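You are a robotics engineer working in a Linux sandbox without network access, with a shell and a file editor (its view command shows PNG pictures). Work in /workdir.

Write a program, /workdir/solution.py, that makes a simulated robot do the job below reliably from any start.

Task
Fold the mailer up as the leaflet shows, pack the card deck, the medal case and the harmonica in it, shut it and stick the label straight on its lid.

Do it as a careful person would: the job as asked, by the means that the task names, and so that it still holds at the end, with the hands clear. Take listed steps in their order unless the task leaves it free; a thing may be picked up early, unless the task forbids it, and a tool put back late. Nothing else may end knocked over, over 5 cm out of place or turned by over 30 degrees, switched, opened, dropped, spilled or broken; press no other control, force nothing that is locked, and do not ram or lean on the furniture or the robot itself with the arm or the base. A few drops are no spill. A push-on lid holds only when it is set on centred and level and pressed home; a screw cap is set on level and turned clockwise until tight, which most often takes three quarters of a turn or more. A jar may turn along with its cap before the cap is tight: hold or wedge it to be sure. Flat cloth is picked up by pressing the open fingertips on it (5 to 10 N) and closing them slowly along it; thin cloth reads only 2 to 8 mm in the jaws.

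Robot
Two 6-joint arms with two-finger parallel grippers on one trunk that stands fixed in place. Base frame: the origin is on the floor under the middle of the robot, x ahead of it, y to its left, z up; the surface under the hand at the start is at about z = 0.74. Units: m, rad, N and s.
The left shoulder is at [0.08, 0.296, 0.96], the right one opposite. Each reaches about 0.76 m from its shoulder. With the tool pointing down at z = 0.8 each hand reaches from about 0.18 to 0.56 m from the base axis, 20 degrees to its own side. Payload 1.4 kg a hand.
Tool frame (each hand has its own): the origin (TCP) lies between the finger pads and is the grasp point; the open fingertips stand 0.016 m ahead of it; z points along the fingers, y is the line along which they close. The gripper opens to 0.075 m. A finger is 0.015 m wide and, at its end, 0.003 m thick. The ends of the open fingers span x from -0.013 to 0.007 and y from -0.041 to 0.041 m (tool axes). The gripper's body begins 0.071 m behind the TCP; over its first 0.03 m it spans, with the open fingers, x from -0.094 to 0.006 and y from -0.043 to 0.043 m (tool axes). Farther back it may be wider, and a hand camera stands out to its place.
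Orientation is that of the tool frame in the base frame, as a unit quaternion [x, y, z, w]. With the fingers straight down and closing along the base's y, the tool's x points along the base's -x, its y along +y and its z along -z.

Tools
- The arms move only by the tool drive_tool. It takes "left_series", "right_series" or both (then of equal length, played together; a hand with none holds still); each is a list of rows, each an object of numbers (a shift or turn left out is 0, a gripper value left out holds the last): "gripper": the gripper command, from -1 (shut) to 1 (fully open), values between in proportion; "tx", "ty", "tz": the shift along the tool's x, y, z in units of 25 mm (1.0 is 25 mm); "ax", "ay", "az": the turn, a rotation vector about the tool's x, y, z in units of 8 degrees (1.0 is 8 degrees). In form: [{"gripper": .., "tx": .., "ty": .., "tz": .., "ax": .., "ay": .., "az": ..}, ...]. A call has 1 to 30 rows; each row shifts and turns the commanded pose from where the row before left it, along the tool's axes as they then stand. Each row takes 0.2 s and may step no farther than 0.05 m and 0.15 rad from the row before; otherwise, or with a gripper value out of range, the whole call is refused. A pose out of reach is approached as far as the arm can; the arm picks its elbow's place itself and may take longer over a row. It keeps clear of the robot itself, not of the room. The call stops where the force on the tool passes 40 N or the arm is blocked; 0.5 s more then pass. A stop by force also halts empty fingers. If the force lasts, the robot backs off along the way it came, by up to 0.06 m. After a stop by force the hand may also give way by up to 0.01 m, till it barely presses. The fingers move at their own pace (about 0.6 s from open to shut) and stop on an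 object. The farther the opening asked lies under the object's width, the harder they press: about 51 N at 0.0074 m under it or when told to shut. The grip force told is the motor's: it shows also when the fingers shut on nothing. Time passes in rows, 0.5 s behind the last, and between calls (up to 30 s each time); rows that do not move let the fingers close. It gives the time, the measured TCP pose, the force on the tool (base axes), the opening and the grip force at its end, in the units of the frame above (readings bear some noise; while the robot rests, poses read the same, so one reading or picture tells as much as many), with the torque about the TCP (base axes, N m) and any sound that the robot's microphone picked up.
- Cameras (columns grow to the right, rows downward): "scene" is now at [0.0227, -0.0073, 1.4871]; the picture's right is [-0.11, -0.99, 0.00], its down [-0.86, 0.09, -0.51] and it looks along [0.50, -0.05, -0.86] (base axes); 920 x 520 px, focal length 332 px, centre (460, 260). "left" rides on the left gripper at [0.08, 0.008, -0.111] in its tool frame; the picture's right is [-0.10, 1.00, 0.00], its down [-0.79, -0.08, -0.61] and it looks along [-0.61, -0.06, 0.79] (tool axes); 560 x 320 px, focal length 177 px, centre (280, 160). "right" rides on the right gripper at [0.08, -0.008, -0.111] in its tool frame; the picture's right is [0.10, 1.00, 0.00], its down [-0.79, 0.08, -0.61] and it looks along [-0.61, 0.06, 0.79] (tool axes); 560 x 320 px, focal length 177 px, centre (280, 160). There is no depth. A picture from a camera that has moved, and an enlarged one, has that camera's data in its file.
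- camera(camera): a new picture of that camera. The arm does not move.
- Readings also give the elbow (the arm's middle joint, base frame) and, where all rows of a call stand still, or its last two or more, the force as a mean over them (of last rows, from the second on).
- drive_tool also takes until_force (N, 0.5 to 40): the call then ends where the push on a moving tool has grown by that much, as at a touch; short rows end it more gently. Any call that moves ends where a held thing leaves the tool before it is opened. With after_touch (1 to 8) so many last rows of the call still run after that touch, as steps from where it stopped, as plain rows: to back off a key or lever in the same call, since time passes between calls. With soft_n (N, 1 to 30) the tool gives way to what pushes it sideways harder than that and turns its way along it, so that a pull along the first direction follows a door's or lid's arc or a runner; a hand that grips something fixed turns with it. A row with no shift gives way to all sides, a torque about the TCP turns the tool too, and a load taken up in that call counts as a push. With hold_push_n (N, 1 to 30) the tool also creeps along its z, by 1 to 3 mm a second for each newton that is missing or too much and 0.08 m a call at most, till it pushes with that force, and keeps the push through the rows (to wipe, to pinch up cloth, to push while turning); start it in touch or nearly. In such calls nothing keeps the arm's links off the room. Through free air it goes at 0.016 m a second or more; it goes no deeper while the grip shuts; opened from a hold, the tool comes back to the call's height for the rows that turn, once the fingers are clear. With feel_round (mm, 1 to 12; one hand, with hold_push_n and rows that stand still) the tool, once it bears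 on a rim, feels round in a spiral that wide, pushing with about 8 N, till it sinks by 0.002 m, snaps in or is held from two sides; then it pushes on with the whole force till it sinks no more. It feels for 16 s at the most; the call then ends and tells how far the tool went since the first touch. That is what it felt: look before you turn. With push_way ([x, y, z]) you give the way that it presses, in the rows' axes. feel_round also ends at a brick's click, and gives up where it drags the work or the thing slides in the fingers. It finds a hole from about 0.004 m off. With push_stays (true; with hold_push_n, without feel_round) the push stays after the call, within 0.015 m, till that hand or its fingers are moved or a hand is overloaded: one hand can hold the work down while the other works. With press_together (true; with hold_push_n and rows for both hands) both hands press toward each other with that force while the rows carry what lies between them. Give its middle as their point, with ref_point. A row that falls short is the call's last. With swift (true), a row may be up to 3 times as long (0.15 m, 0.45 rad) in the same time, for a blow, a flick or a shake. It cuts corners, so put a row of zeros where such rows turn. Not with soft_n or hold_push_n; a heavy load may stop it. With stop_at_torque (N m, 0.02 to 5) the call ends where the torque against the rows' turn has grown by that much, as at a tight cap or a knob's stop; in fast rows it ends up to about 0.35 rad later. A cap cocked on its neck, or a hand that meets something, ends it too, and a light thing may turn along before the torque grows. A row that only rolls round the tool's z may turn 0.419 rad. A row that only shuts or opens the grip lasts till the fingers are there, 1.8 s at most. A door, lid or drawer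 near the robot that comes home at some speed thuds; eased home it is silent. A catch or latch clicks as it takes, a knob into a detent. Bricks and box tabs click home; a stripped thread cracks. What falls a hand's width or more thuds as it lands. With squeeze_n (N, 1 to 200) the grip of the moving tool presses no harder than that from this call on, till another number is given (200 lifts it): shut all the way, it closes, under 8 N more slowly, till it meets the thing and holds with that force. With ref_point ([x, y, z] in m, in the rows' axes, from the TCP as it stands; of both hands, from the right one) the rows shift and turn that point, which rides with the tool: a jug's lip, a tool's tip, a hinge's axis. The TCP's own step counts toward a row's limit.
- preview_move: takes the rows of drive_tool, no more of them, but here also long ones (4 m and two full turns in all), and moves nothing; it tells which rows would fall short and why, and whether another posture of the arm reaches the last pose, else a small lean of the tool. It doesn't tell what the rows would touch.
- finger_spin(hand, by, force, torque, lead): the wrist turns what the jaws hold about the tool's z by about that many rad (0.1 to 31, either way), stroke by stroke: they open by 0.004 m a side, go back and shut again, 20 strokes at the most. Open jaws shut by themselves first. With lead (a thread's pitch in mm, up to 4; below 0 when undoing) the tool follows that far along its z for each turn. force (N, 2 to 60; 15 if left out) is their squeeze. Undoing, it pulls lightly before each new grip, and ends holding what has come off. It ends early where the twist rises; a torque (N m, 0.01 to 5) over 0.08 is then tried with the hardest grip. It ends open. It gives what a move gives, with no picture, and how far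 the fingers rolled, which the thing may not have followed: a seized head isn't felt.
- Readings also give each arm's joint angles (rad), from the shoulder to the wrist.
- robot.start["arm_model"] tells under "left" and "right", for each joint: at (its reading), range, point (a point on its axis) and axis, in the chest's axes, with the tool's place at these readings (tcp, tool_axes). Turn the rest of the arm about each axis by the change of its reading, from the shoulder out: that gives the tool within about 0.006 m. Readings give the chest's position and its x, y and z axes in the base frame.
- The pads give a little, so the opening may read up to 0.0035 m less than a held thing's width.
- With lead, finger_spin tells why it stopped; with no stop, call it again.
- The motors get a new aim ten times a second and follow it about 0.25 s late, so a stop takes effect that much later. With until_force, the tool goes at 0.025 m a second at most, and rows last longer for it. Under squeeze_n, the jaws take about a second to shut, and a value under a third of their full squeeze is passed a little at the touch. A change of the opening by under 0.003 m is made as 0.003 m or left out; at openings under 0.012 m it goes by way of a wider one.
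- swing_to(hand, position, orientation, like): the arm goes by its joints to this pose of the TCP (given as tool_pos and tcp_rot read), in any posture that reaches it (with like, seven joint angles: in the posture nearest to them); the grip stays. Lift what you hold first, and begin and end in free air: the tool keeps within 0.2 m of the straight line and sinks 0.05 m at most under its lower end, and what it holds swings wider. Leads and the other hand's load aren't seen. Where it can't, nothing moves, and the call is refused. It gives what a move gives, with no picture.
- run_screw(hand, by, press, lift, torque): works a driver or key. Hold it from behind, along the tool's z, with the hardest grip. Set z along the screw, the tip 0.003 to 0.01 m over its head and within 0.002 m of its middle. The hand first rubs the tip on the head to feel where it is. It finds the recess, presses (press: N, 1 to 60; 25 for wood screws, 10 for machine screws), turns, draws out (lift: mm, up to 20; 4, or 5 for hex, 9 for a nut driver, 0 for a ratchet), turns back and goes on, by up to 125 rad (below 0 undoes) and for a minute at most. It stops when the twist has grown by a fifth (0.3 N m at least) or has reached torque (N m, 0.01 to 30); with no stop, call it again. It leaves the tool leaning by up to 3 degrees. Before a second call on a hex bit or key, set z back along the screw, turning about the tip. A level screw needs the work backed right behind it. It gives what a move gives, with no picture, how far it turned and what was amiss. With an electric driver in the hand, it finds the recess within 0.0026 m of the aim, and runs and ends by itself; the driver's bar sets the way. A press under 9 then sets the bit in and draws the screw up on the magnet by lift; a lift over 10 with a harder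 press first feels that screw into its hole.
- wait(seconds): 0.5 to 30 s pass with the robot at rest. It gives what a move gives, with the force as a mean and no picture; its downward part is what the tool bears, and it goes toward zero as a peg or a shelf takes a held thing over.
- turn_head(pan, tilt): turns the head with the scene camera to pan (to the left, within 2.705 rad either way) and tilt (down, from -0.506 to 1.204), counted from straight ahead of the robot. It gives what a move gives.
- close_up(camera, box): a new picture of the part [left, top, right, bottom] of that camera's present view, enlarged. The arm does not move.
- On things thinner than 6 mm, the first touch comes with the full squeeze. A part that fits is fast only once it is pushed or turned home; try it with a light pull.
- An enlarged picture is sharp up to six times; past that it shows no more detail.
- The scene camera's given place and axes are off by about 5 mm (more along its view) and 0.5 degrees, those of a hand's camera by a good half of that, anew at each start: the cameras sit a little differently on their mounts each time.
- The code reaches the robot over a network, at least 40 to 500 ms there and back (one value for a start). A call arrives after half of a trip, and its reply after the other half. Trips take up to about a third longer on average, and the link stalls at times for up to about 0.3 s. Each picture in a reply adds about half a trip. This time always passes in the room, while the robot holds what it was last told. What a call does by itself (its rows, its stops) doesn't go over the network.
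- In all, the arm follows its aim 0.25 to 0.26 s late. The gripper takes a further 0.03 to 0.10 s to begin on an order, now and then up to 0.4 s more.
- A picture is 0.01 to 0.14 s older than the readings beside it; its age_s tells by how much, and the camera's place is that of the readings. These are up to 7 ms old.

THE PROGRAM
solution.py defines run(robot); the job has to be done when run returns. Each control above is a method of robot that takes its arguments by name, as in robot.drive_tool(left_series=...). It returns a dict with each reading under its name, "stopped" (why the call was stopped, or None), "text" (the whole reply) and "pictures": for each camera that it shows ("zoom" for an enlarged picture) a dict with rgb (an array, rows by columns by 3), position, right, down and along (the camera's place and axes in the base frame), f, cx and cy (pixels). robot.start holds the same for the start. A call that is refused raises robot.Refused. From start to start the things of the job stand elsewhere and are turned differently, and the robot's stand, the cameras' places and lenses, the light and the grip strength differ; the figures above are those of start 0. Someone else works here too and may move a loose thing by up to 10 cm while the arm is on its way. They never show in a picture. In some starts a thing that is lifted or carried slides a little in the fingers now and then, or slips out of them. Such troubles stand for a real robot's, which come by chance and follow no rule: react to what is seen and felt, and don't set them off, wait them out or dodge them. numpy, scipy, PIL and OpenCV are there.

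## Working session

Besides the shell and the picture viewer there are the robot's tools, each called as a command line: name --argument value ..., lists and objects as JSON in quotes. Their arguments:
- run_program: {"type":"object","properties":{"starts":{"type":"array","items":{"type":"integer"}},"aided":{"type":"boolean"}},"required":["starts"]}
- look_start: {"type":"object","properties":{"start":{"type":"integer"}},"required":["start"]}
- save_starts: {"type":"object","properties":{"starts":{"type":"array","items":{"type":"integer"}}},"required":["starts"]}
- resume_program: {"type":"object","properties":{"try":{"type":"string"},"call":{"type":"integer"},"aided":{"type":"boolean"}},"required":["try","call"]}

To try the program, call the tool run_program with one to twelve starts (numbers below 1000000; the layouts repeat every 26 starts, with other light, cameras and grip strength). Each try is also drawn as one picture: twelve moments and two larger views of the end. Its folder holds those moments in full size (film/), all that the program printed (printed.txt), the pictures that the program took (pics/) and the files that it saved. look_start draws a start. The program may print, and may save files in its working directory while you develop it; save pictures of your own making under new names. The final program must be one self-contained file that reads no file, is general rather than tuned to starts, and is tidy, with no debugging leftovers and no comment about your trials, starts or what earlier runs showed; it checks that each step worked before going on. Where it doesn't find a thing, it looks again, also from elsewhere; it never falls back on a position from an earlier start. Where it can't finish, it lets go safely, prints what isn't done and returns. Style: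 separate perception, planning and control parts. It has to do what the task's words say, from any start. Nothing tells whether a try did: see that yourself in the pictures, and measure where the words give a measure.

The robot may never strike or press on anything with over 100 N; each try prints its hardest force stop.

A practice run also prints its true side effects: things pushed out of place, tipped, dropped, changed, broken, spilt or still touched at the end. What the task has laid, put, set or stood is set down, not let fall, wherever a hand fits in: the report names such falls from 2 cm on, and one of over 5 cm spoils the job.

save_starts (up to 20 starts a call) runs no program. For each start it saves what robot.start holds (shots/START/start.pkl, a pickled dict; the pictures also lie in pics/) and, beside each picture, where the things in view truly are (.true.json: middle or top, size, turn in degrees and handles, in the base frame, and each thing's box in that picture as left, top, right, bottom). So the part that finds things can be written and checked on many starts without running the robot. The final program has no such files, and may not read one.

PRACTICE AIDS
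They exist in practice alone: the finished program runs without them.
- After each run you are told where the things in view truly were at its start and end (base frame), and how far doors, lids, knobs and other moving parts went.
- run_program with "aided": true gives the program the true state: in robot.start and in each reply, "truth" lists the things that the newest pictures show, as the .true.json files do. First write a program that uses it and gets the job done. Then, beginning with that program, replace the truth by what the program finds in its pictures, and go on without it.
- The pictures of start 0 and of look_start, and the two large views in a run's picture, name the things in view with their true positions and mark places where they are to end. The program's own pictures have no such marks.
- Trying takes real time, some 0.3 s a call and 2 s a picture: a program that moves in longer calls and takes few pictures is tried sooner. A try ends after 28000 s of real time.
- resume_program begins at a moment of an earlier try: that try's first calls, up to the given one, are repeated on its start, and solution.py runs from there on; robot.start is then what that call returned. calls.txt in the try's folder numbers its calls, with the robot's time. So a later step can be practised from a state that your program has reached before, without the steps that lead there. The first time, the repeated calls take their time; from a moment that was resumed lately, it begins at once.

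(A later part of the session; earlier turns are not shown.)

run_program --starts '[0,1,4,6,8,9,10,11,13,14,16,21]' --aided true

```text
start 0: the program ran to its end; ended at 1258 s after 429 calls; force stops 0; side effects: none; picture: runs/082_start0/film.png
truly, at the start (base frame, m): mailer middle [0.507, 0.155, 0.741], turned -164.0 degrees; card deck middle [0.408, 0.357, 0.748], turned -161.0 degrees; mailer inside top [0.508, 0.151, 0.743], turned -164.0 degrees; medal case middle [0.61, 0.402, 0.748], turned -10.0 degrees; harmonica middle [0.438, -0.406, 0.748], turned -82.0 degrees; label middle [0.487, -0.242, 0.815], turned -114.0 degrees; mailer right front ear middle [0.364, 0.212, 0.741], turned to -0.0 degrees (shut 90.0, open 0.0); mailer right outer wall middle [0.377, 0.118, 0.741], turned to -0.0 degrees (shut 90.0, open 0.0); mailer front wall middle [0.481, 0.247, 0.741], turned to 0.0 degrees (shut 90.0, open 0.0); mailer right wall top middle [0.339, 0.107, 0.741], turned to 0.0 degrees (shut 90.0, open 0.0); mailer right lid wing middle [0.449, -0.058, 0.741], turned to 0.0 degrees (shut 90.0, open 0.0); mailer right inner wall middle [0.301, 0.096, 0.741], turned to -0.0 degrees (shut 90.0, open 0.0); mailer right back ear middle [0.416, 0.031, 0.741], turned to 0.0 degrees (shut 90.0, open 0.0); label feeder middle [0.522, -0.258, 0.777], turned -114.0 degrees; mailer left front ear middle [0.598, 0.279, 0.741], turned to -0.0 degrees (shut 90.0, open 0.0); mailer lid middle [0.559, -0.027, 0.741], turned to -0.0 degrees (shut 90.0, open 0.0)
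truly, at the end (base frame, m): mailer middle [0.453, 0.1, 0.741], turned -43.0 degrees; card deck middle [0.397, 0.44, 0.748], turned 162.0 degrees; mailer inside top [0.456, 0.103, 0.743], turned -43.0 degrees; medal case middle [0.537, 0.441, 0.748], turned 18.0 degrees; harmonica middle [0.438, -0.406, 0.748], turned -82.0 degrees; label middle [0.487, -0.242, 0.815], turned -114.0 degrees; mailer left inner wall middle [0.296, 0.246, 0.742], turned to 0.1 degrees (shut 90.0, open 0.0); mailer left wall top middle [0.325, 0.219, 0.742], turned to 0.1 degrees (shut 90.0, open 0.0); mailer left outer wall middle [0.354, 0.192, 0.742], turned to 0.0 degrees (shut 90.0, open 0.0); mailer left back ear middle [0.425, 0.248, 0.759], turned to 0.0 degrees (shut 90.0, open 0.0); mailer left front ear middle [0.314, 0.129, 0.774], turned to -0.8 degrees (shut 90.0, open 0.0); mailer left lid wing middle [0.486, 0.303, 0.808], turned to 1.1 degrees (shut 90.0, open 0.0); label feeder middle [0.522, -0.258, 0.777], turned -114.0 degrees; mailer back wall middle [0.515, 0.166, 0.76], turned to 30.2 degrees (shut 90.0, open 0.0); mailer lid middle [0.57, 0.225, 0.807], turned to 0.1 degrees (shut 90.0, open 0.0); mailer front wall middle [0.403, 0.046, 0.775], turned to 67.2 degrees (shut 90.0, open 0.0)
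truly, parts that move: mailer right front ear turns from 90 (shut) to 0 (open) degrees: -0 at the start, -9.3 to -0 on the way, -0.8 at the end; mailer right outer wall turns from 90 (shut) to 0 (open) degrees: -0 at the start, -0 to 0.7 on the way, 0 at the end; mailer front wall turns from 90 (shut) to 0 (open) degrees: 0 at the start, 0 to 139.6 on the way, 67.2 at the end; mailer right wall top turns from 90 (shut) to 0 (open) degrees: 0 at the start, -0.1 to 0.1 on the way, -0 at the end; mailer right lid wing turns from 90 (shut) to 0 (open) degrees: 0 at the start, 0 to 0 on the way, 0 at the end; mailer right inner wall turns from 90 (shut) to 0 (open) degrees: -0 at the start, -0 to 0.1 on the way, 0 at the end; mailer right back ear turns from 90 (shut) to 0 (open) degrees: 0 at the start, 0 to 0 on the way, 0 at the end; mailer left front ear turns from 90 (shut) to 0 (open) degrees: -0 at the start, -9.3 to -0 on the way, -0.8 at the end
GAVE UP 5 the front wall does not stay up

start 1: the program ran to its end; ended at 1344 s after 442 calls; force stops 0; side effects: none; picture: runs/082_start1/film.png
truly, at the start (base frame, m): mailer middle [0.406, -0.023, 0.741], turned -50.0 degrees; card deck middle [0.523, 0.402, 0.748], turned -108.0 degrees; mailer inside top [0.409, -0.02, 0.743], turned -50.0 degrees; medal case middle [0.637, 0.278, 0.748], turned 101.0 degrees; harmonica middle [0.353, -0.29, 0.748], turned -45.0 degrees; label middle [0.459, -0.364, 0.815], turned -73.0 degrees; mailer right front ear middle [0.412, -0.176, 0.741], turned to -0.0 degrees (shut 90.0, open 0.0); mailer front wall middle [0.333, -0.084, 0.741], turned to 0.0 degrees (shut 90.0, open 0.0); mailer right outer wall middle [0.493, -0.127, 0.741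], turned to -0.0 degrees (shut 90.0, open 0.0); mailer right wall top middle [0.518, -0.157, 0.741], turned to 0.0 degrees (shut 90.0, open 0.0); label feeder middle [0.495, -0.353, 0.777], turned -73.0 degrees; mailer right inner wall middle [0.543, -0.187, 0.741], turned to 0.0 degrees (shut 90.0, open 0.0); mailer left front ear middle [0.256, 0.01, 0.741], turned to -0.0 degrees (shut 90.0, open 0.0); mailer right back ear middle [0.556, -0.056, 0.741], turned to 0.0 degrees (shut 90.0, open 0.0); mailer back wall middle [0.48, 0.038, 0.741], turned to -0.0 degrees (shut 90.0, open 0.0); mailer left outer wall middle [0.32, 0.081, 0.741], turned to -0.0 degrees (shut 90.0, open 0.0)
truly, at the end (base frame, m): mailer middle [0.444, -0.015, 0.741], turned -94.0 degrees; medal case middle [0.439, -0.015, 0.768], turned -5.0 degrees; harmonica middle [0.441, -0.022, 0.785], turned 85.0 degrees; label middle [0.439, -0.036, 0.814], turned -93.0 degrees; label feeder middle [0.495, -0.353, 0.777], turned -73.0 degrees; mailer right wall top middle [0.437, -0.11, 0.815], turned to 86.7 degrees (shut 90.0, open 0.0); mailer right front ear middle [0.404, -0.107, 0.777], turned to 89.5 degrees (shut 90.0, open 0.0); mailer left front ear middle [0.419, 0.082, 0.777], turned to 89.5 degrees (shut 90.0, open 0.0); mailer left wall top middle [0.452, 0.08, 0.814], turned to 91.3 degrees (shut 90.0, open 0.0); mailer right outer wall middle [0.437, -0.113, 0.778], turned to 89.6 degrees (shut 90.0, open 0.0); mailer right inner wall middle [0.438, -0.106, 0.779], turned to 92.8 degrees (shut 90.0, open 0.0); mailer right lid wing middle [0.439, -0.102, 0.785], turned to 89.2 degrees (shut 90.0, open 0.0); mailer left outer wall middle [0.452, 0.083, 0.778], turned to 89.6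 degrees (shut 90.0, open 0.0); mailer left inner wall middle [0.451, 0.076, 0.778], turned to 88.4 degrees (shut 90.0, open 0.0); mailer left lid wing middle [0.452, 0.072, 0.785], turned to 88.9 degrees (shut 90.0, open 0.0); mailer front wall middle [0.385, -0.011, 0.778], turned to 89.3 degrees (shut 90.0, open 0.0)
truly, parts that move: mailer right front ear turns from 90 (shut) to 0 (open) degrees: -0 at the start, -9.8 to 143.4 on the way, 89.5 at the end; mailer front wall turns from 90 (shut) to 0 (open) degrees: 0 at the start, 0 to 139.8 on the way, 89.3 at the end; mailer right outer wall turns from 90 (shut) to 0 (open) degrees: -0 at the start, -0.1 to 90.3 on the way, 89.6 at the end; mailer right wall top turns from 90 (shut) to 0 (open) degrees: 0 at the start, -0.1 to 86.9 on the way, 86.7 at the end; mailer right inner wall turns from 90 (shut) to 0 (open) degrees: 0 at the start, -0.7 to 111 on the way, 92.8 at the end; mailer left front ear turns from 90 (shut) to 0 (open) degrees: -0 at the start, -9.8 to 147 on the way, 89.5 at the end; mailer right back ear turns from 90 (shut) to 0 (open) degrees: 0 at the start, -5.1 to 139.5 on the way, 89.5 at the end; mailer back wall turns from 90 (shut) to 0 (open) degrees: -0 at the start, -0 to 143.1 on the way, 91 at the end
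DONE 11

start 4: the program ran to its end; ended at 203 s after 106 calls; force stops 0; side effects: none; picture: runs/082_start4/film.png
truly, at the start (base frame, m): mailer middle [0.27, -0.22, 0.741], turned -108.0 degrees; card deck middle [0.49, 0.131, 0.748], turned -155.0 degrees; mailer inside top [0.274, -0.221, 0.743], turned -108.0 degrees; medal case middle [0.257, 0.167, 0.748], turned 31.0 degrees; harmonica middle [0.351, -0.524, 0.748], turned -121.0 degrees; label middle [0.482, -0.506, 0.815], turned -87.0 degrees; mailer right back ear middle [0.323, -0.364, 0.741], turned to 0.0 degrees (shut 90.0, open 0.0); mailer right outer wall middle [0.229, -0.348, 0.741], turned to -0.0 degrees (shut 90.0, open 0.0); mailer right wall top middle [0.216, -0.386, 0.741], turned to 0.0 degrees (shut 90.0, open 0.0); mailer right lid wing middle [0.415, -0.387, 0.741], turned to 0.0 degrees (shut 90.0, open 0.0); mailer right inner wall middle [0.204, -0.424, 0.741], turned to 0.0 degrees (shut 90.0, open 0.0); mailer back wall middle [0.361, -0.249, 0.741], turned to -0.0 degrees (shut 90.0, open 0.0); mailer lid middle [0.451, -0.278, 0.741], turned to -0.0 degrees (shut 90.0, open 0.0); label feeder middle [0.52, -0.504, 0.777], turned -87.0 degrees; mailer front wall middle [0.18, -0.191, 0.741], turned to -0.0 degrees (shut 90.0, open 0.0); mailer tuck flap middle [0.537, -0.306, 0.741], turned to -0.0 degrees (shut 90.0, open 0.0)
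truly, at the end (base frame, m): mailer middle [0.27, -0.22, 0.741], turned -108.0 degrees; card deck middle [0.433, 0.324, 0.748], turned -178.0 degrees; mailer inside top [0.274, -0.221, 0.743], turned -108.0 degrees; medal case middle [0.322, 0.365, 0.748], turned 54.0 degrees; harmonica middle [0.351, -0.524, 0.748], turned -121.0 degrees; label middle [0.482, -0.506, 0.815], turned -87.0 degrees; mailer right outer wall middle [0.229, -0.348, 0.741], turned to -0.0 degrees (shut 90.0, open 0.0); mailer right wall top middle [0.216, -0.386, 0.741], turned to 0.0 degrees (shut 90.0, open 0.0); mailer right back ear middle [0.323, -0.364, 0.741], turned to 0.0 degrees (shut 90.0, open 0.0); mailer right inner wall middle [0.204, -0.424, 0.741], turned to 0.0 degrees (shut 90.0, open 0.0); mailer back wall middle [0.361, -0.249, 0.741], turned to -0.0 degrees (shut 90.0, open 0.0); mailer front wall middle [0.18, -0.191, 0.741], turned to -0.0 degrees (shut 90.0, open 0.0); mailer right lid wing middle [0.415, -0.387, 0.741], turned to 0.0 degrees (shut 90.0, open 0.0); mailer lid middle [0.451, -0.278, 0.741], turned to -0.0 degrees (shut 90.0, open 0.0); mailer left back ear middle [0.397, -0.134, 0.741], turned to 0.0 degrees (shut 90.0, open 0.0); mailer left outer wall middle [0.312, -0.092, 0.741], turned to -0.0 degrees (shut 90.0, open 0.0)
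truly, parts that move: mailer right back ear turns from 90 (shut) to 0 (open) degrees: 0 at the start, 0 to 0 on the way, 0 at the end; mailer right outer wall turns from 90 (shut) to 0 (open) degrees: -0 at the start, -0 to -0 on the way, -0 at the end; mailer right wall top turns from 90 (shut) to 0 (open) degrees: 0 at the start, 0 to 0 on the way, 0 at the end; mailer right lid wing turns from 90 (shut) to 0 (open) degrees: 0 at the start, 0 to 0 on the way, 0 at the end; mailer right inner wall turns from 90 (shut) to 0 (open) degrees: 0 at the start, 0 to 0 on the way, 0 at the end; mailer back wall turns from 90 (shut) to 0 (open) degrees: -0 at the start, -0 to -0 on the way, -0 at the end; mailer lid turns from 90 (shut) to 0 (open) degrees: -0 at the start, -0 to -0 on the way, -0 at the end; mailer front wall turns from 90 (shut) to 0 (open) degrees: -0 at the start, -0 to -0 on the way, -0 at the end
GAVE UP 4 the blank cannot be dragged into place

start 6: the program ran to its end; ended at 1222 s after 476 calls; force stops 0; side effects: none; picture: runs/082_start6/film.png
truly, at the start (base frame, m): mailer middle [0.427, 0.128, 0.741], turned -141.0 degrees; card deck middle [0.481, 0.388, 0.748], turned -5.0 degrees; mailer inside top [0.43, 0.125, 0.743], turned -141.0 degrees; medal case middle [0.281, 0.3, 0.748], turned -149.0 degrees; harmonica middle [0.311, -0.383, 0.748], turned -93.0 degrees; label middle [0.463, -0.324, 0.815], turned -88.0 degrees; mailer front wall middle [0.367, 0.202, 0.741], turned to 0.0 degrees (shut 90.0, open 0.0); mailer right inner wall middle [0.261, -0.008, 0.741], turned to 0.0 degrees (shut 90.0, open 0.0); mailer right back ear middle [0.393, -0.022, 0.741], turned to 0.0 degrees (shut 90.0,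 open 0.0); mailer right front ear middle [0.274, 0.124, 0.741], turned to -0.0 degrees (shut 90.0, open 0.0); mailer right wall top middle [0.292, 0.017, 0.741], turned to 0.0 degrees (shut 90.0, open 0.0); mailer left front ear middle [0.462, 0.278, 0.741], turned to -0.0 degrees (shut 90.0, open 0.0); mailer right lid wing middle [0.458, -0.091, 0.741], turned to 0.0 degrees (shut 90.0, open 0.0); mailer right outer wall middle [0.323, 0.042, 0.741], turned to -0.0 degrees (shut 90.0, open 0.0); mailer left outer wall middle [0.532, 0.213, 0.741], turned to -0.0 degrees (shut 90.0, open 0.0); mailer back wall middle [0.488, 0.054, 0.741], turned to -0.0 degrees (shut 90.0, open 0.0)
truly, at the end (base frame, m): mailer middle [0.429, 0.007, 0.741], turned -90.0 degrees; medal case middle [0.427, 0.01, 0.768], turned 179.0 degrees; harmonica middle [0.428, 0.001, 0.785], turned 90.0 degrees; label middle [0.426, -0.015, 0.814], turned -91.0 degrees; label feeder middle [0.501, -0.322, 0.777], turned -88.0 degrees; mailer right front ear middle [0.396, -0.088, 0.777], turned to 89.5 degrees (shut 90.0, open 0.0); mailer right wall top middle [0.429, -0.088, 0.815], turned to 80.4 degrees (shut 90.0, open 0.0); mailer left front ear middle [0.396, 0.102, 0.777], turned to 89.5 degrees (shut 90.0, open 0.0); mailer left wall top middle [0.428, 0.102, 0.814], turned to 90.6 degrees (shut 90.0, open 0.0); mailer right outer wall middle [0.429, -0.091, 0.778], turned to 89.7 degrees (shut 90.0, open 0.0); mailer left outer wall middle [0.428, 0.106, 0.778], turned to 89.6 degrees (shut 90.0, open 0.0); mailer right inner wall middle [0.429, -0.084, 0.78], turned to 98.9 degrees (shut 90.0, open 0.0); mailer right lid wing middle [0.431, -0.08, 0.785], turned to 89.2 degrees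 (shut 90.0, open 0.0); mailer left inner wall middle [0.429, 0.099, 0.778], turned to 89.2 degrees (shut 90.0, open 0.0); mailer left lid wing middle [0.43, 0.095, 0.785], turned to 88.8 degrees (shut 90.0, open 0.0); mailer front wall middle [0.37, 0.007, 0.778], turned to 89.3 degrees (shut 90.0, open 0.0)
truly, parts that move: mailer front wall turns from 90 (shut) to 0 (open) degrees: 0 at the start, 0 to 138.1 on the way, 89.3 at the end; mailer right inner wall turns from 90 (shut) to 0 (open) degrees: 0 at the start, 0 to 111.6 on the way, 98.9 at the end; mailer right back ear turns from 90 (shut) to 0 (open) degrees: 0 at the start, -14.9 to 138.9 on the way, 89.5 at the end; mailer right front ear turns from 90 (shut) to 0 (open) degrees: -0 at the start, -6.4 to 145.5 on the way, 89.5 at the end; mailer right wall top turns from 90 (shut) to 0 (open) degrees: 0 at the start, -0.1 to 80.6 on the way, 80.4 at the end; mailer left front ear turns from 90 (shut) to 0 (open) degrees: -0 at the start, -6.4 to 145.6 on the way, 89.5 at the end; mailer right lid wing turns from 90 (shut) to 0 (open) degrees: 0 at the start, -0.3 to 100.4 on the way, 89.2 at the end; mailer right outer wall turns from 90 (shut) to 0 (open) degrees: -0 at the start, -0.1 to 90.3 on the way, 89.7 at the end
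DONE 11

start 8: the program ran to its end; ended at 1004 s after 419 calls; force stops 0; side effects: none; picture: runs/082_start8/film.png
truly, at the start (base frame, m): mailer middle [0.441, 0.104, 0.741], turned 129.0 degrees; card deck middle [0.432, 0.477, 0.748], turned -61.0 degrees; mailer inside top [0.438, 0.101, 0.743], turned 129.0 degrees; medal case middle [0.425, 0.328, 0.748], turned 180.0 degrees; harmonica middle [0.363, -0.325, 0.748], turned 55.0 degrees; label middle [0.567, -0.25, 0.815], turned -86.0 degrees; mailer left lid wing middle [0.366, -0.104, 0.741], turned to 0.0 degrees (shut 90.0, open 0.0); mailer right wall top middle [0.331, 0.24, 0.741], turned to 0.0 degrees (shut 90.0, open 0.0); mailer right inner wall middle [0.306, 0.27, 0.741], turned to 0.0 degrees (shut 90.0, open 0.0); mailer right outer wall middle [0.356, 0.209, 0.741], turned to -0.0 degrees (shut 90.0, open 0.0); mailer lid middle [0.294, -0.015, 0.741], turned to -0.0 degrees (shut 90.0, open 0.0); mailer tuck flap middle [0.224, -0.072, 0.741], turned to -0.0 degrees (shut 90.0, open 0.0); mailer right back ear middle [0.291, 0.139, 0.741], turned to 0.0 degrees (shut 90.0, open 0.0); mailer left back ear middle [0.444, -0.05, 0.741], turned to 0.0 degrees (shut 90.0, open 0.0); mailer right front ear middle [0.438, 0.257, 0.741], turned to -0.0 degrees (shut 90.0, open 0.0); mailer back wall middle [0.367, 0.044, 0.741], turned to -0.0 degrees (shut 90.0, open 0.0)
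truly, at the end (base frame, m): mailer middle [0.433, 0.006, 0.741], turned -89.0 degrees; card deck middle [0.432, 0.477, 0.748], turned -61.0 degrees; mailer inside top [0.437, 0.006, 0.743], turned -89.0 degrees; medal case middle [0.513, 0.428, 0.748], turned 156.0 degrees; harmonica middle [0.363, -0.325, 0.748], turned 55.0 degrees; label middle [0.567, -0.25, 0.815], turned -86.0 degrees; mailer left front ear middle [0.366, 0.126, 0.776], turned to -0.8 degrees (shut 90.0, open 0.0); mailer left inner wall middle [0.428, 0.22, 0.742], turned to 0.1 degrees (shut 90.0, open 0.0); mailer right inner wall middle [0.437, -0.208, 0.742], turned to 0.0 degrees (shut 90.0, open 0.0); mailer left wall top middle [0.429, 0.181, 0.742], turned to 0.1 degrees (shut 90.0, open 0.0); mailer right wall top middle [0.436, -0.169, 0.742], turned to 0.8 degrees (shut 90.0, open 0.0); mailer right front ear middle [0.398, -0.091, 0.78], turned to 87.7 degrees (shut 90.0, open 0.0); mailer left outer wall middle [0.43, 0.141, 0.742], turned to 0.2 degrees (shut 90.0, open 0.0); mailer right outer wall middle [0.435, -0.129, 0.742], turned to 0.0 degrees (shut 90.0, open 0.0); mailer left back ear middle [0.507, 0.129, 0.772], turned to -0.8 degrees (shut 90.0, open 0.0); mailer right back ear middle [0.512, -0.114, 0.772], turned to -1.5 degrees (shut 90.0, open 0.0)
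truly, parts that move: mailer left lid wing turns from 90 (shut) to 0 (open) degrees: 0 at the start, 0 to 3.7 on the way, 1.3 at the end; mailer right wall top turns from 90 (shut) to 0 (open) degrees: 0 at the start, -0.1 to 0.9 on the way, 0.8 at the end; mailer right inner wall turns from 90 (shut) to 0 (open) degrees: 0 at the start, 0 to 0.1 on the way, 0 at the end; mailer right outer wall turns from 90 (shut) to 0 (open) degrees: -0 at the start, -0.1 to 0.5 on the way, 0 at the end; mailer lid turns from 90 (shut) to 0 (open) degrees: -0 at the start, -2.1 to 12.7 on the way, -0.5 at the end; mailer tuck flap turns from 90 (shut) to 0 (open) degrees: -0 at the start, -1.3 to 0.8 on the way, -1.3 at the end; mailer right back ear turns from 90 (shut) to 0 (open) degrees: 0 at the start, -14 to 12.5 on the way, -1.5 at the end; mailer left back ear turns from 90 (shut) to 0 (open) degrees: 0 at the start, -14 to 0.1 on the way, -0.8 at the end
GAVE UP 6 the jaws have missed the card

start 9: the program ran to its end; ended at 1491 s after 500 calls; force stops 0; side effects: none; picture: runs/082_start9/film.png
truly, at the start (base frame, m): mailer middle [0.388, 0.086, 0.741], turned -128.0 degrees; card deck middle [0.43, 0.401, 0.748], turned -117.0 degrees; mailer inside top [0.391, 0.084, 0.743], turned -128.0 degrees; medal case middle [0.624, 0.297, 0.748], turned 122.0 degrees; harmonica middle [0.374, -0.165, 0.748], turned -123.0 degrees; label middle [0.625, -0.273, 0.815], turned -63.0 degrees; mailer front wall middle [0.313, 0.144, 0.741], turned to 0.0 degrees (shut 90.0, open 0.0); mailer left front ear middle [0.388, 0.24, 0.741], turned to -0.0 degrees (shut 90.0, open 0.0); mailer left outer wall middle [0.47, 0.193, 0.741], turned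 to -0.0 degrees (shut 90.0, open 0.0); mailer left wall top middle [0.495, 0.225, 0.741], turned to 0.0 degrees (shut 90.0, open 0.0); mailer left inner wall middle [0.519, 0.256, 0.741], turned to 0.0 degrees (shut 90.0, open 0.0); mailer right front ear middle [0.239, 0.047, 0.741], turned to -0.0 degrees (shut 90.0, open 0.0); mailer back wall middle [0.464, 0.028, 0.741], turned to -0.0 degrees (shut 90.0, open 0.0); mailer left back ear middle [0.537, 0.125, 0.741], turned to 0.0 degrees (shut 90.0, open 0.0); mailer right outer wall middle [0.306, -0.021, 0.741], turned to -0.0 degrees (shut 90.0, open 0.0); mailer right wall top middle [0.281, -0.052, 0.741], turned to 0.0 degrees (shut 90.0, open 0.0)
truly, at the end (base frame, m): mailer middle [0.432, 0.005, 0.741], turned -95.0 degrees; medal case middle [0.428, 0.007, 0.768], turned 176.0 degrees; harmonica middle [0.431, 0.004, 0.785], turned -94.0 degrees; label middle [0.426, -0.015, 0.814], turned -94.0 degrees; mailer right wall top middle [0.424, -0.09, 0.815], turned to 84.6 degrees (shut 90.0, open 0.0); mailer right front ear middle [0.391, -0.087, 0.777], turned to 89.5 degrees (shut 90.0, open 0.0); mailer left front ear middle [0.406, 0.102, 0.777], turned to 89.5 degrees (shut 90.0, open 0.0); mailer left wall top middle [0.439, 0.1, 0.815], turned to 88.7 degrees (shut 90.0, open 0.0); mailer right outer wall middle [0.423, -0.093, 0.778], turned to 89.6 degrees (shut 90.0, open 0.0); mailer right inner wall middle [0.424, -0.086, 0.779], turned to 94.8 degrees (shut 90.0, open 0.0); mailer right lid wing middle [0.426, -0.082, 0.785], turned to 89.2 degrees (shut 90.0, open 0.0); mailer left outer wall middle [0.44, 0.103, 0.778], turned to 89.6 degrees (shut 90.0, open 0.0); mailer left inner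 wall middle [0.439, 0.096, 0.779], turned to 90.7 degrees (shut 90.0, open 0.0); mailer left lid wing middle [0.44, 0.092, 0.785], turned to 89.2 degrees (shut 90.0, open 0.0); mailer front wall middle [0.372, 0.01, 0.778], turned to 89.3 degrees (shut 90.0, open 0.0); mailer tuck flap middle [0.375, 0.009, 0.777], turned to 88.4 degrees (shut 90.0, open 0.0)
truly, parts that move: mailer front wall turns from 90 (shut) to 0 (open) degrees: 0 at the start, 0 to 139.6 on the way, 89.3 at the end; mailer left front ear turns from 90 (shut) to 0 (open) degrees: -0 at the start, -9.5 to 148.2 on the way, 89.5 at the end; mailer left outer wall turns from 90 (shut) to 0 (open) degrees: -0 at the start, -0 to 90.3 on the way, 89.6 at the end; mailer left wall top turns from 90 (shut) to 0 (open) degrees: 0 at the start, -0.1 to 99 on the way, 88.7 at the end; mailer left inner wall turns from 90 (shut) to 0 (open) degrees: 0 at the start, -0.1 to 104.9 on the way, 90.7 at the end; mailer right front ear turns from 90 (shut) to 0 (open) degrees: -0 at the start, -9.5 to 146 on the way, 89.5 at the end; mailer back wall turns from 90 (shut) to 0 (open) degrees: -0 at the start, -0 to 142.4 on the way, 91 at the end; mailer left back ear turns from 90 (shut) to 0 (open) degrees: 0 at the start, -13.3 to 135.6 on the way, 89.5 at the end
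DONE 11

start 10: the program ran to its end; ended at 869 s after 390 calls; force stops 0; side effects: none; picture: runs/082_start10/film.png
truly, at the start (base frame, m): mailer middle [0.313, 0.141, 0.741], turned -116.0 degrees; card deck middle [0.241, 0.377, 0.748], turned -27.0 degrees; mailer inside top [0.316, 0.139, 0.743], turned -116.0 degrees; medal case middle [0.514, 0.393, 0.748], turned -79.0 degrees; harmonica middle [0.342, -0.233, 0.748], turned 99.0 degrees; label middle [0.448, -0.198, 0.815], turned -107.0 degrees; mailer right outer wall middle [0.254, 0.019, 0.741], turned to -0.0 degrees (shut 90.0, open 0.0); mailer right wall top middle [0.236, -0.017, 0.741], turned to 0.0 degrees (shut 90.0, open 0.0); mailer left inner wall middle [0.407, 0.333, 0.741], turned to 0.0 degrees (shut 90.0, open 0.0); mailer right inner wall middle [0.219, -0.052, 0.741], turned to 0.0 degrees (shut 90.0, open 0.0); mailer left wall top middle [0.389, 0.298, 0.741], turned to 0.0 degrees (shut 90.0, open 0.0); mailer right back ear middle [0.344, -0.01, 0.741], turned to 0.0 degrees (shut 90.0, open 0.0); mailer left front ear middle [0.281, 0.291, 0.741], turned to -0.0 degrees (shut 90.0, open 0.0); mailer left outer wall middle [0.372, 0.262, 0.741], turned to -0.0 degrees (shut 90.0, open 0.0); mailer right front ear middle [0.175, 0.073, 0.741], turned to -0.0 degrees (shut 90.0, open 0.0); mailer back wall middle [0.399, 0.099, 0.741], turned to -0.0 degrees (shut 90.0, open 0.0)
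truly, at the end (base frame, m): mailer middle [0.433, 0.173, 0.741], turned -100.0 degrees; card deck middle [0.23, 0.468, 0.748], turned -95.0 degrees; mailer inside top [0.437, 0.173, 0.743], turned -100.0 degrees; medal case middle [0.505, 0.489, 0.748], turned 162.0 degrees; harmonica middle [0.342, -0.233, 0.748], turned 99.0 degrees; label middle [0.448, -0.198, 0.815], turned -107.0 degrees; mailer left front ear middle [0.391, 0.304, 0.776], turned to -0.9 degrees (shut 90.0, open 0.0); mailer front wall middle [0.37, 0.184, 0.777], turned to 83.0 degrees (shut 90.0, open 0.0); mailer left outer wall middle [0.456, 0.306, 0.742], turned to 0.0 degrees (shut 90.0, open 0.0); mailer left wall top middle [0.463, 0.346, 0.742], turned to -0.0 degrees (shut 90.0, open 0.0); mailer left inner wall middle [0.47, 0.384, 0.742], turned to 0.0 degrees (shut 90.0, open 0.0); mailer left lid wing middle [0.541, 0.27, 0.868], turned to 1.3 degrees (shut 90.0, open 0.0); label feeder middle [0.485, -0.209, 0.777], turned -107.0 degrees; mailer left back ear middle [0.521, 0.281, 0.775], turned to -1.1 degrees (shut 90.0, open 0.0); mailer right front ear middle [0.349, 0.065, 0.776], turned to -0.9 degrees (shut 90.0, open 0.0); mailer lid middle [0.522, 0.158, 0.868], turned to 0.3 degrees (shut 90.0, open 0.0)
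truly, parts that move: mailer right outer wall turns from 90 (shut) to 0 (open) degrees: -0 at the start, -0.2 to 0.6 on the way, 0.1 at the end; mailer right wall top turns from 90 (shut) to 0 (open) degrees: 0 at the start, -0.1 to 0.3 on the way, -0 at the end; mailer left inner wall turns from 90 (shut) to 0 (open) degrees: 0 at the start, 0 to 0.1 on the way, 0 at the end; mailer right inner wall turns from 90 (shut) to 0 (open) degrees: 0 at the start, 0 to 0.2 on the way, 0.1 at the end; mailer left wall top turns from 90 (shut) to 0 (open) degrees: 0 at the start, 0 to 0 on the way, -0 at the end; mailer right back ear turns from 90 (shut) to 0 (open) degrees: 0 at the start, -5.3 to 0 on the way, -1.1 at the end; mailer left front ear turns from 90 (shut) to 0 (open) degrees: -0 at the start, -9.1 to -0 on the way, -0.9 at the end; mailer left outer wall turns from 90 (shut) to 0 (open) degrees: -0 at the start, -0 to 0.6 on the way, 0 at the end
GAVE UP 6 the box cannot be held

start 11: the program ran to its end; ended at 1541 s after 638 calls; force stops 0; side effects: none; picture: runs/082_start11/film.png
truly, at the start (base frame, m): mailer middle [0.396, 0.03, 0.741], turned -59.0 degrees; card deck middle [0.366, 0.376, 0.748], turned 123.0 degrees; mailer inside top [0.4, 0.032, 0.743], turned -59.0 degrees; medal case middle [0.693, 0.236, 0.748], turned 52.0 degrees; harmonica middle [0.386, -0.292, 0.748], turned -121.0 degrees; label middle [0.634, -0.385, 0.815], turned -52.0 degrees; mailer right front ear middle [0.378, -0.122, 0.741], turned to -0.0 degrees (shut 90.0, open 0.0); mailer front wall middle [0.314, -0.019, 0.741], turned to -0.0 degrees (shut 90.0, open 0.0); mailer left outer wall middle [0.327, 0.146, 0.741], turned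 to -0.0 degrees (shut 90.0, open 0.0); mailer right outer wall middle [0.466, -0.085, 0.741], turned to -0.0 degrees (shut 90.0, open 0.0); mailer left wall top middle [0.306, 0.18, 0.741], turned to 0.0 degrees (shut 90.0, open 0.0); mailer left front ear middle [0.253, 0.086, 0.741], turned to -0.0 degrees (shut 90.0, open 0.0); mailer left inner wall middle [0.286, 0.214, 0.741], turned to 0.0 degrees (shut 90.0, open 0.0); mailer right wall top middle [0.486, -0.12, 0.741], turned to 0.0 degrees (shut 90.0, open 0.0); mailer left back ear middle [0.414, 0.183, 0.741], turned to 0.0 degrees (shut 90.0, open 0.0); mailer right inner wall middle [0.506, -0.153, 0.741], turned to 0.0 degrees (shut 90.0, open 0.0)
truly, at the end (base frame, m): mailer middle [0.428, 0.035, 0.741], turned -72.0 degrees; medal case middle [0.425, 0.015, 0.768], turned 10.0 degrees; harmonica middle [0.424, 0.073, 0.771], turned -80.0 degrees; label middle [0.428, 0.014, 0.814], turned -72.0 degrees; mailer left wall top middle [0.398, 0.125, 0.814], turned to 90.6 degrees (shut 90.0, open 0.0); mailer left front ear middle [0.367, 0.115, 0.777], turned to 89.5 degrees (shut 90.0, open 0.0); mailer left outer wall middle [0.397, 0.128, 0.778], turned to 89.7 degrees (shut 90.0, open 0.0); mailer left inner wall middle [0.399, 0.122, 0.778], turned to 89.7 degrees (shut 90.0, open 0.0); mailer left lid wing middle [0.402, 0.119, 0.785], turned to 88.3 degrees (shut 90.0, open 0.0); mailer right front ear middle [0.426, -0.066, 0.777], turned to 89.5 degrees (shut 90.0, open 0.0); mailer lid middle [0.428, 0.035, 0.812], turned to 91.5 degrees (shut 90.0, open 0.0); mailer right wall top middle [0.457, -0.056, 0.815], turned to 80.9 degrees (shut 90.0, open 0.0); mailer front wall middle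 [0.371, 0.016, 0.778], turned to 89.4 degrees (shut 90.0, open 0.0); mailer tuck flap middle [0.374, 0.017, 0.777], turned to 88.2 degrees (shut 90.0, open 0.0); mailer right outer wall middle [0.459, -0.059, 0.778], turned to 89.7 degrees (shut 90.0, open 0.0); mailer right inner wall middle [0.456, -0.052, 0.78], turned to 98.5 degrees (shut 90.0, open 0.0)
truly, parts that move: mailer right front ear turns from 90 (shut) to 0 (open) degrees: -0 at the start, -7 to 147.3 on the way, 89.5 at the end; mailer front wall turns from 90 (shut) to 0 (open) degrees: -0 at the start, -0 to 138.4 on the way, 89.4 at the end; mailer left outer wall turns from 90 (shut) to 0 (open) degrees: -0 at the start, -0 to 90.3 on the way, 89.7 at the end; mailer right outer wall turns from 90 (shut) to 0 (open) degrees: -0 at the start, -0.8 to 90.3 on the way, 89.7 at the end; mailer left wall top turns from 90 (shut) to 0 (open) degrees: 0 at the start, 0 to 99 on the way, 90.6 at the end; mailer left front ear turns from 90 (shut) to 0 (open) degrees: -0 at the start, -7 to 147 on the way, 89.5 at the end; mailer left inner wall turns from 90 (shut) to 0 (open) degrees: 0 at the start, -0.2 to 104.7 on the way, 89.7 at the end; mailer right wall top turns from 90 (shut) to 0 (open) degrees: 0 at the start, -0.4 to 81.1 on the way, 80.9 at the end
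DONE 11

start 13: the program ran to its end; ended at 1315 s after 483 calls; force stops 0; side effects: none; picture: runs/082_start13/film.png
truly, at the start (base frame, m): mailer middle [0.418, 0.129, 0.741], turned -144.0 degrees; card deck middle [0.289, 0.345, 0.748], turned 21.0 degrees; mailer inside top [0.42, 0.126, 0.743], turned -144.0 degrees; medal case middle [0.391, 0.479, 0.748], turned -148.0 degrees; harmonica middle [0.381, -0.326, 0.748], turned -113.0 degrees; label middle [0.494, -0.304, 0.815], turned -92.0 degrees; mailer front wall middle [0.362, 0.206, 0.741], turned to 0.0 degrees (shut 90.0, open 0.0); mailer right back ear middle [0.375, -0.018, 0.741], turned to 0.0 degrees (shut 90.0, open 0.0); mailer right inner wall middle [0.245, 0.003, 0.741], turned to 0.0 degrees (shut 90.0, open 0.0); mailer right wall top middle [0.277, 0.026, 0.741], turned to 0.0 degrees (shut 90.0, open 0.0); mailer right front ear middle [0.264, 0.134, 0.741], turned to -0.0 degrees (shut 90.0, open 0.0); mailer right outer wall middle [0.309, 0.05, 0.741], turned to -0.0 degrees (shut 90.0, open 0.0); mailer right lid wing middle [0.437, -0.091, 0.741], turned to 0.0 degrees (shut 90.0, open 0.0); mailer left front ear middle [0.46, 0.277, 0.741], turned to -0.0 degrees (shut 90.0, open 0.0); mailer back wall middle [0.474, 0.052, 0.741], turned to -0.0 degrees (shut 90.0, open 0.0); mailer left outer wall middle [0.527, 0.209, 0.741], turned to -0.0 degrees (shut 90.0, open 0.0)
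truly, at the end (base frame, m): mailer middle [0.437, -0.013, 0.741], turned -100.0 degrees; medal case middle [0.432, -0.011, 0.768], turned 170.0 degrees; harmonica middle [0.435, -0.017, 0.785], turned 80.0 degrees; label middle [0.43, -0.036, 0.814], turned -100.0 degrees; mailer right wall top middle [0.421, -0.107, 0.815], turned to 80.4 degrees (shut 90.0, open 0.0); mailer right front ear middle [0.389, -0.102, 0.777], turned to 89.5 degrees (shut 90.0, open 0.0); mailer right outer wall middle [0.421, -0.11, 0.778], turned to 89.7 degrees (shut 90.0, open 0.0); mailer right inner wall middle [0.422, -0.103, 0.78], turned to 99.0 degrees (shut 90.0, open 0.0); mailer right lid wing middle [0.424, -0.1, 0.785], turned to 89.2 degrees (shut 90.0, open 0.0); label feeder middle [0.532, -0.306, 0.777], turned -92.0 degrees; mailer left front ear middle [0.42, 0.086, 0.777], turned to 89.5 degrees (shut 90.0, open 0.0); mailer left wall top middle [0.453, 0.081, 0.814], turned to 90.7 degrees (shut 90.0, open 0.0); mailer left outer wall middle [0.453, 0.084, 0.778], turned to 89.6 degrees (shut 90.0, open 0.0); mailer left inner wall middle [0.452, 0.077, 0.778], turned to 88.7 degrees (shut 90.0, open 0.0); mailer left lid wing middle [0.453, 0.073, 0.785], turned to 89.2 degrees (shut 90.0, open 0.0); mailer front wall middle [0.378, -0.003, 0.778], turned to 89.4 degrees (shut 90.0, open 0.0)
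truly, parts that move: mailer front wall turns from 90 (shut) to 0 (open) degrees: 0 at the start, 0 to 137.9 on the way, 89.4 at the end; mailer right back ear turns from 90 (shut) to 0 (open) degrees: 0 at the start, -16.1 to 137.8 on the way, 89.5 at the end; mailer right inner wall turns from 90 (shut) to 0 (open) degrees: 0 at the start, -1.6 to 112.6 on the way, 99 at the end; mailer right wall top turns from 90 (shut) to 0 (open) degrees: 0 at the start, -0.1 to 80.6 on the way, 80.4 at the end; mailer right front ear turns from 90 (shut) to 0 (open) degrees: -0 at the start, -6 to 144.2 on the way, 89.5 at the end; mailer right outer wall turns from 90 (shut) to 0 (open) degrees: -0 at the start, -0.2 to 90.3 on the way, 89.7 at the end; mailer right lid wing turns from 90 (shut) to 0 (open) degrees: 0 at the start, -0.4 to 99.1 on the way, 89.2 at the end; mailer left front ear turns from 90 (shut) to 0 (open) degrees: -0 at the start, -6 to 146.6 on the way, 89.5 at the end
DONE 11

start 14: the program ran to its end; ended at 1241 s after 456 calls; force stops 0; side effects: none; picture: runs/082_start14/film.png
truly, at the start (base frame, m): mailer middle [0.383, -0.002, 0.741], turned -111.0 degrees; card deck middle [0.551, 0.351, 0.748], turned -173.0 degrees; mailer inside top [0.387, -0.004, 0.743], turned -111.0 degrees; medal case middle [0.426, 0.297, 0.748], turned -116.0 degrees; harmonica middle [0.401, -0.305, 0.748], turned 69.0 degrees; label middle [0.619, -0.43, 0.815], turned -86.0 degrees; mailer left front ear middle [0.339, 0.145, 0.741], turned to -0.0 degrees (shut 90.0, open 0.0); mailer front wall middle [0.294, 0.032, 0.741], turned to -0.0 degrees (shut 90.0, open 0.0); mailer left outer wall middle [0.432, 0.123, 0.741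], turned to -0.0 degrees (shut 90.0, open 0.0); mailer left wall top middle [0.446, 0.161, 0.741], turned to 0.0 degrees (shut 90.0, open 0.0); mailer left inner wall middle [0.46, 0.197, 0.741], turned to 0.0 degrees (shut 90.0, open 0.0); mailer right wall top middle [0.32, -0.166, 0.741], turned to 0.0 degrees (shut 90.0, open 0.0); mailer right inner wall middle [0.306, -0.202, 0.741], turned to 0.0 degrees (shut 90.0, open 0.0); mailer right outer wall middle [0.334, -0.128, 0.741], turned to -0.0 degrees (shut 90.0, open 0.0); mailer right front ear middle [0.251, -0.082, 0.741], turned to -0.0 degrees (shut 90.0, open 0.0); mailer right back ear middle [0.427, -0.15, 0.741], turned to 0.0 degrees (shut 90.0, open 0.0)
truly, at the end (base frame, m): mailer middle [0.427, 0.002, 0.741], turned -90.0 degrees; medal case middle [0.423, 0.003, 0.768], turned 178.0 degrees; harmonica middle [0.426, -0.001, 0.785], turned 89.0 degrees; label middle [0.425, -0.022, 0.814], turned -90.0 degrees; mailer right front ear middle [0.394, -0.093, 0.777], turned to 89.5 degrees (shut 90.0, open 0.0); mailer right wall top middle [0.427, -0.094, 0.815], turned to 85.1 degrees (shut 90.0, open 0.0); mailer left front ear middle [0.394, 0.097, 0.777], turned to 89.5 degrees (shut 90.0, open 0.0); mailer left wall top middle [0.427, 0.097, 0.814], turned to 90.4 degrees (shut 90.0, open 0.0); mailer right outer wall middle [0.427, -0.097, 0.778], turned to 89.6 degrees (shut 90.0, open 0.0); mailer left outer wall middle [0.427, 0.1, 0.778], turned to 89.6 degrees (shut 90.0, open 0.0); mailer right inner wall middle [0.427, -0.09, 0.779], turned to 94.3 degrees (shut 90.0, open 0.0); mailer right lid wing middle [0.429, -0.086, 0.785], turned to 89.2 degrees (shut 90.0, open 0.0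); mailer left inner wall middle [0.427, 0.093, 0.779], turned to 89.0 degrees (shut 90.0, open 0.0); mailer left lid wing middle [0.429, 0.089, 0.785], turned to 89.2 degrees (shut 90.0, open 0.0); mailer front wall middle [0.368, 0.002, 0.778], turned to 89.3 degrees (shut 90.0, open 0.0); mailer tuck flap middle [0.371, 0.002, 0.777], turned to 88.3 degrees (shut 90.0, open 0.0)
truly, parts that move: mailer left front ear turns from 90 (shut) to 0 (open) degrees: -0 at the start, -7.2 to 146 on the way, 89.5 at the end; mailer front wall turns from 90 (shut) to 0 (open) degrees: -0 at the start, -0 to 138.6 on the way, 89.3 at the end; mailer left outer wall turns from 90 (shut) to 0 (open) degrees: -0 at the start, -0 to 90.3 on the way, 89.6 at the end; mailer left wall top turns from 90 (shut) to 0 (open) degrees: 0 at the start, 0 to 99.4 on the way, 90.4 at the end; mailer left inner wall turns from 90 (shut) to 0 (open) degrees: 0 at the start, -0.1 to 106.3 on the way, 89 at the end; mailer right wall top turns from 90 (shut) to 0 (open) degrees: 0 at the start, -0.1 to 85.4 on the way, 85.1 at the end; mailer right inner wall turns from 90 (shut) to 0 (open) degrees: 0 at the start, -0.4 to 117 on the way, 94.3 at the end; mailer right outer wall turns from 90 (shut) to 0 (open) degrees: -0 at the start, -0.2 to 90.3 on the way, 89.6 at the end
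DONE 11

start 16: the program ran to its end; ended at 617 s after 282 calls; force stops 0; side effects: none; picture: runs/082_start16/film.png
truly, at the start (base frame, m): mailer middle [0.419, -0.098, 0.741], turned 19.0 degrees; card deck middle [0.498, 0.299, 0.748], turned 123.0 degrees; mailer inside top [0.418, -0.094, 0.743], turned 19.0 degrees; medal case middle [0.372, 0.259, 0.748], turned -137.0 degrees; harmonica middle [0.256, -0.374, 0.748], turned -60.0 degrees; label middle [0.348, -0.394, 0.815], turned -72.0 degrees; mailer left front ear middle [0.334, -0.226, 0.741], turned to -0.0 degrees (shut 90.0, open 0.0); mailer left outer wall middle [0.291, -0.141, 0.741], turned to -0.0 degrees (shut 90.0, open 0.0); mailer left wall top middle [0.253, -0.154, 0.741], turned to 0.0 degrees (shut 90.0, open 0.0); mailer front wall middle [0.449, -0.188, 0.741], turned to 0.0 degrees (shut 90.0, open 0.0); mailer left inner wall middle [0.216, -0.167, 0.741], turned to 0.0 degrees (shut 90.0, open 0.0); label feeder middle [0.384, -0.382, 0.777], turned -72.0 degrees; mailer left lid wing middle [0.25, 0.045, 0.741], turned to 0.0 degrees (shut 90.0, open 0.0); mailer lid middle [0.358, 0.082, 0.741], turned to -0.0 degrees (shut 90.0, open 0.0); mailer left back ear middle [0.274, -0.048, 0.741], turned to 0.0 degrees (shut 90.0, open 0.0); mailer tuck flap middle [0.329, 0.167, 0.741], turned to -0.0 degrees (shut 90.0, open 0.0)
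truly, at the end (base frame, m): mailer middle [0.428, 0.015, 0.741], turned -90.0 degrees; card deck middle [0.502, 0.324, 0.748], turned -175.0 degrees; mailer inside top [0.432, 0.015, 0.743], turned -90.0 degrees; medal case middle [0.34, 0.325, 0.748], turned -132.0 degrees; harmonica middle [0.256, -0.374, 0.748], turned -60.0 degrees; label middle [0.348, -0.394, 0.815], turned -72.0 degrees; label feeder middle [0.384, -0.382, 0.777], turned -72.0 degrees; mailer left front ear middle [0.365, 0.137, 0.776], turned to -0.9 degrees (shut 90.0, open 0.0); mailer left inner wall middle [0.43, 0.229, 0.742], turned to -0.0 degrees (shut 90.0, open 0.0); mailer left wall top middle [0.43, 0.19, 0.742], turned to 0.0 degrees (shut 90.0, open 0.0); mailer right inner wall middle [0.426, -0.199, 0.742], turned to 0.1 degrees (shut 90.0, open 0.0); mailer right front ear middle [0.363, -0.106, 0.776], turned to -0.9 degrees (shut 90.0, open 0.0); mailer left outer wall middle [0.429, 0.15, 0.742], turned to 0.3 degrees (shut 90.0, open 0.0); mailer right wall top middle [0.427, -0.16, 0.742], turned to -0.2 degrees (shut 90.0, open 0.0); mailer left lid wing middle [0.519, 0.129, 0.868], turned to 1.3 degrees (shut 90.0, open 0.0); mailer left back ear middle [0.498, 0.136, 0.775], turned to -3.8 degrees (shut 90.0, open 0.0)
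truly, parts that move: mailer left front ear turns from 90 (shut) to 0 (open) degrees: -0 at the start, -8.1 to -0 on the way, -0.9 at the end; mailer left outer wall turns from 90 (shut) to 0 (open) degrees: -0 at the start, -0 to 0.6 on the way, 0.3 at the end; mailer left wall top turns from 90 (shut) to 0 (open) degrees: 0 at the start, 0 to 0 on the way, 0 at the end; mailer front wall turns from 90 (shut) to 0 (open) degrees: 0 at the start, 0 to 139 on the way, 82.7 at the end; mailer left inner wall turns from 90 (shut) to 0 (open) degrees: 0 at the start, 0 to 0 on the way, -0 at the end; mailer left lid wing turns from 90 (shut) to 0 (open) degrees: 0 at the start, 0 to 4.7 on the way, 1.3 at the end; mailer lid turns from 90 (shut) to 0 (open) degrees: -0 at the start, -2 to 14 on the way, -0.2 at the end; mailer left back ear turns from 90 (shut) to 0 (open) degrees: 0 at the start, -16.1 to 0 on the way, -3.8 at the end
GAVE UP 6 the right hand has no clear way

start 21: the program ran to its end; ended at 1203 s after 448 calls; force stops 0; side effects: none; picture: runs/082_start21/film.png
truly, at the start (base frame, m): mailer middle [0.46, 0.095, 0.741], turned -49.0 degrees; card deck middle [0.373, 0.538, 0.748], turned -80.0 degrees; mailer inside top [0.464, 0.098, 0.743], turned -49.0 degrees; medal case middle [0.519, 0.434, 0.748], turned 175.0 degrees; harmonica middle [0.351, -0.31, 0.748], turned -46.0 degrees; label middle [0.622, -0.178, 0.815], turned -99.0 degrees; mailer front wall middle [0.389, 0.033, 0.741], turned to 0.0 degrees (shut 90.0, open 0.0); mailer left front ear middle [0.31, 0.125, 0.741], turned to -0.0 degrees (shut 90.0, open 0.0); mailer left inner wall middle [0.32, 0.257, 0.741], turned to 0.0 degrees (shut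 90.0, open 0.0); mailer left wall top middle [0.345, 0.227, 0.741], turned to 0.0 degrees (shut 90.0, open 0.0); mailer left outer wall middle [0.372, 0.197, 0.741], turned to -0.0 degrees (shut 90.0, open 0.0); mailer right front ear middle [0.469, -0.058, 0.741], turned to -0.0 degrees (shut 90.0, open 0.0); mailer left back ear middle [0.452, 0.249, 0.741], turned to 0.0 degrees (shut 90.0, open 0.0); mailer right outer wall middle [0.549, -0.006, 0.741], turned to -0.0 degrees (shut 90.0, open 0.0); mailer left lid wing middle [0.528, 0.306, 0.741], turned to 0.0 degrees (shut 90.0, open 0.0); mailer back wall middle [0.533, 0.158, 0.741], turned to -0.0 degrees (shut 90.0, open 0.0)
truly, at the end (base frame, m): mailer middle [0.421, -0.005, 0.741], turned -95.0 degrees; medal case middle [0.411, -0.002, 0.768], turned 175.0 degrees; harmonica middle [0.415, -0.007, 0.785], turned 86.0 degrees; label middle [0.42, -0.026, 0.822], turned -95.0 degrees; mailer right wall top middle [0.412, -0.099, 0.814], turned to 93.3 degrees (shut 90.0, open 0.0); mailer right front ear middle [0.38, -0.096, 0.777], turned to 89.5 degrees (shut 90.0, open 0.0); mailer left front ear middle [0.396, 0.093, 0.777], turned to 89.5 degrees (shut 90.0, open 0.0); mailer right outer wall middle [0.412, -0.103, 0.778], turned to 89.6 degrees (shut 90.0, open 0.0); mailer right lid wing middle [0.411, -0.092, 0.794], turned to 89.1 degrees (shut 90.0, open 0.0); mailer left wall top middle [0.429, 0.09, 0.815], turned to 89.9 degrees (shut 90.0, open 0.0); mailer right inner wall middle [0.413, -0.096, 0.778], turned to 86.2 degrees (shut 90.0, open 0.0); mailer left lid wing middle [0.426, 0.083, 0.794], turned to 89.1 degrees (shut 90.0, open 0.0); mailer left outer wall middle [0.429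, 0.094, 0.778], turned to 89.6 degrees (shut 90.0, open 0.0); mailer left inner wall middle [0.429, 0.086, 0.779], turned to 89.6 degrees (shut 90.0, open 0.0); mailer tuck flap middle [0.365, 0.0, 0.794], turned to 96.3 degrees (shut 90.0, open 0.0); mailer front wall middle [0.362, 0.001, 0.778], turned to 89.6 degrees (shut 90.0, open 0.0)
truly, parts that move: mailer front wall turns from 90 (shut) to 0 (open) degrees: 0 at the start, 0 to 138.9 on the way, 89.6 at the end; mailer left front ear turns from 90 (shut) to 0 (open) degrees: -0 at the start, -8 to 147.5 on the way, 89.5 at the end; mailer left inner wall turns from 90 (shut) to 0 (open) degrees: 0 at the start, 0 to 109.8 on the way, 89.6 at the end; mailer left wall top turns from 90 (shut) to 0 (open) degrees: 0 at the start, -0.3 to 99.4 on the way, 89.9 at the end; mailer left outer wall turns from 90 (shut) to 0 (open) degrees: -0 at the start, -0 to 90.3 on the way, 89.6 at the end; mailer right front ear turns from 90 (shut) to 0 (open) degrees: -0 at the start, -8 to 144.7 on the way, 89.5 at the end; mailer left back ear turns from 90 (shut) to 0 (open) degrees: 0 at the start, -14 to 139 on the way, 89.5 at the end; mailer right outer wall turns from 90 (shut) to 0 (open) degrees: -0 at the start, -0.1 to 90.3 on the way, 89.6 at the end
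DONE 11
```

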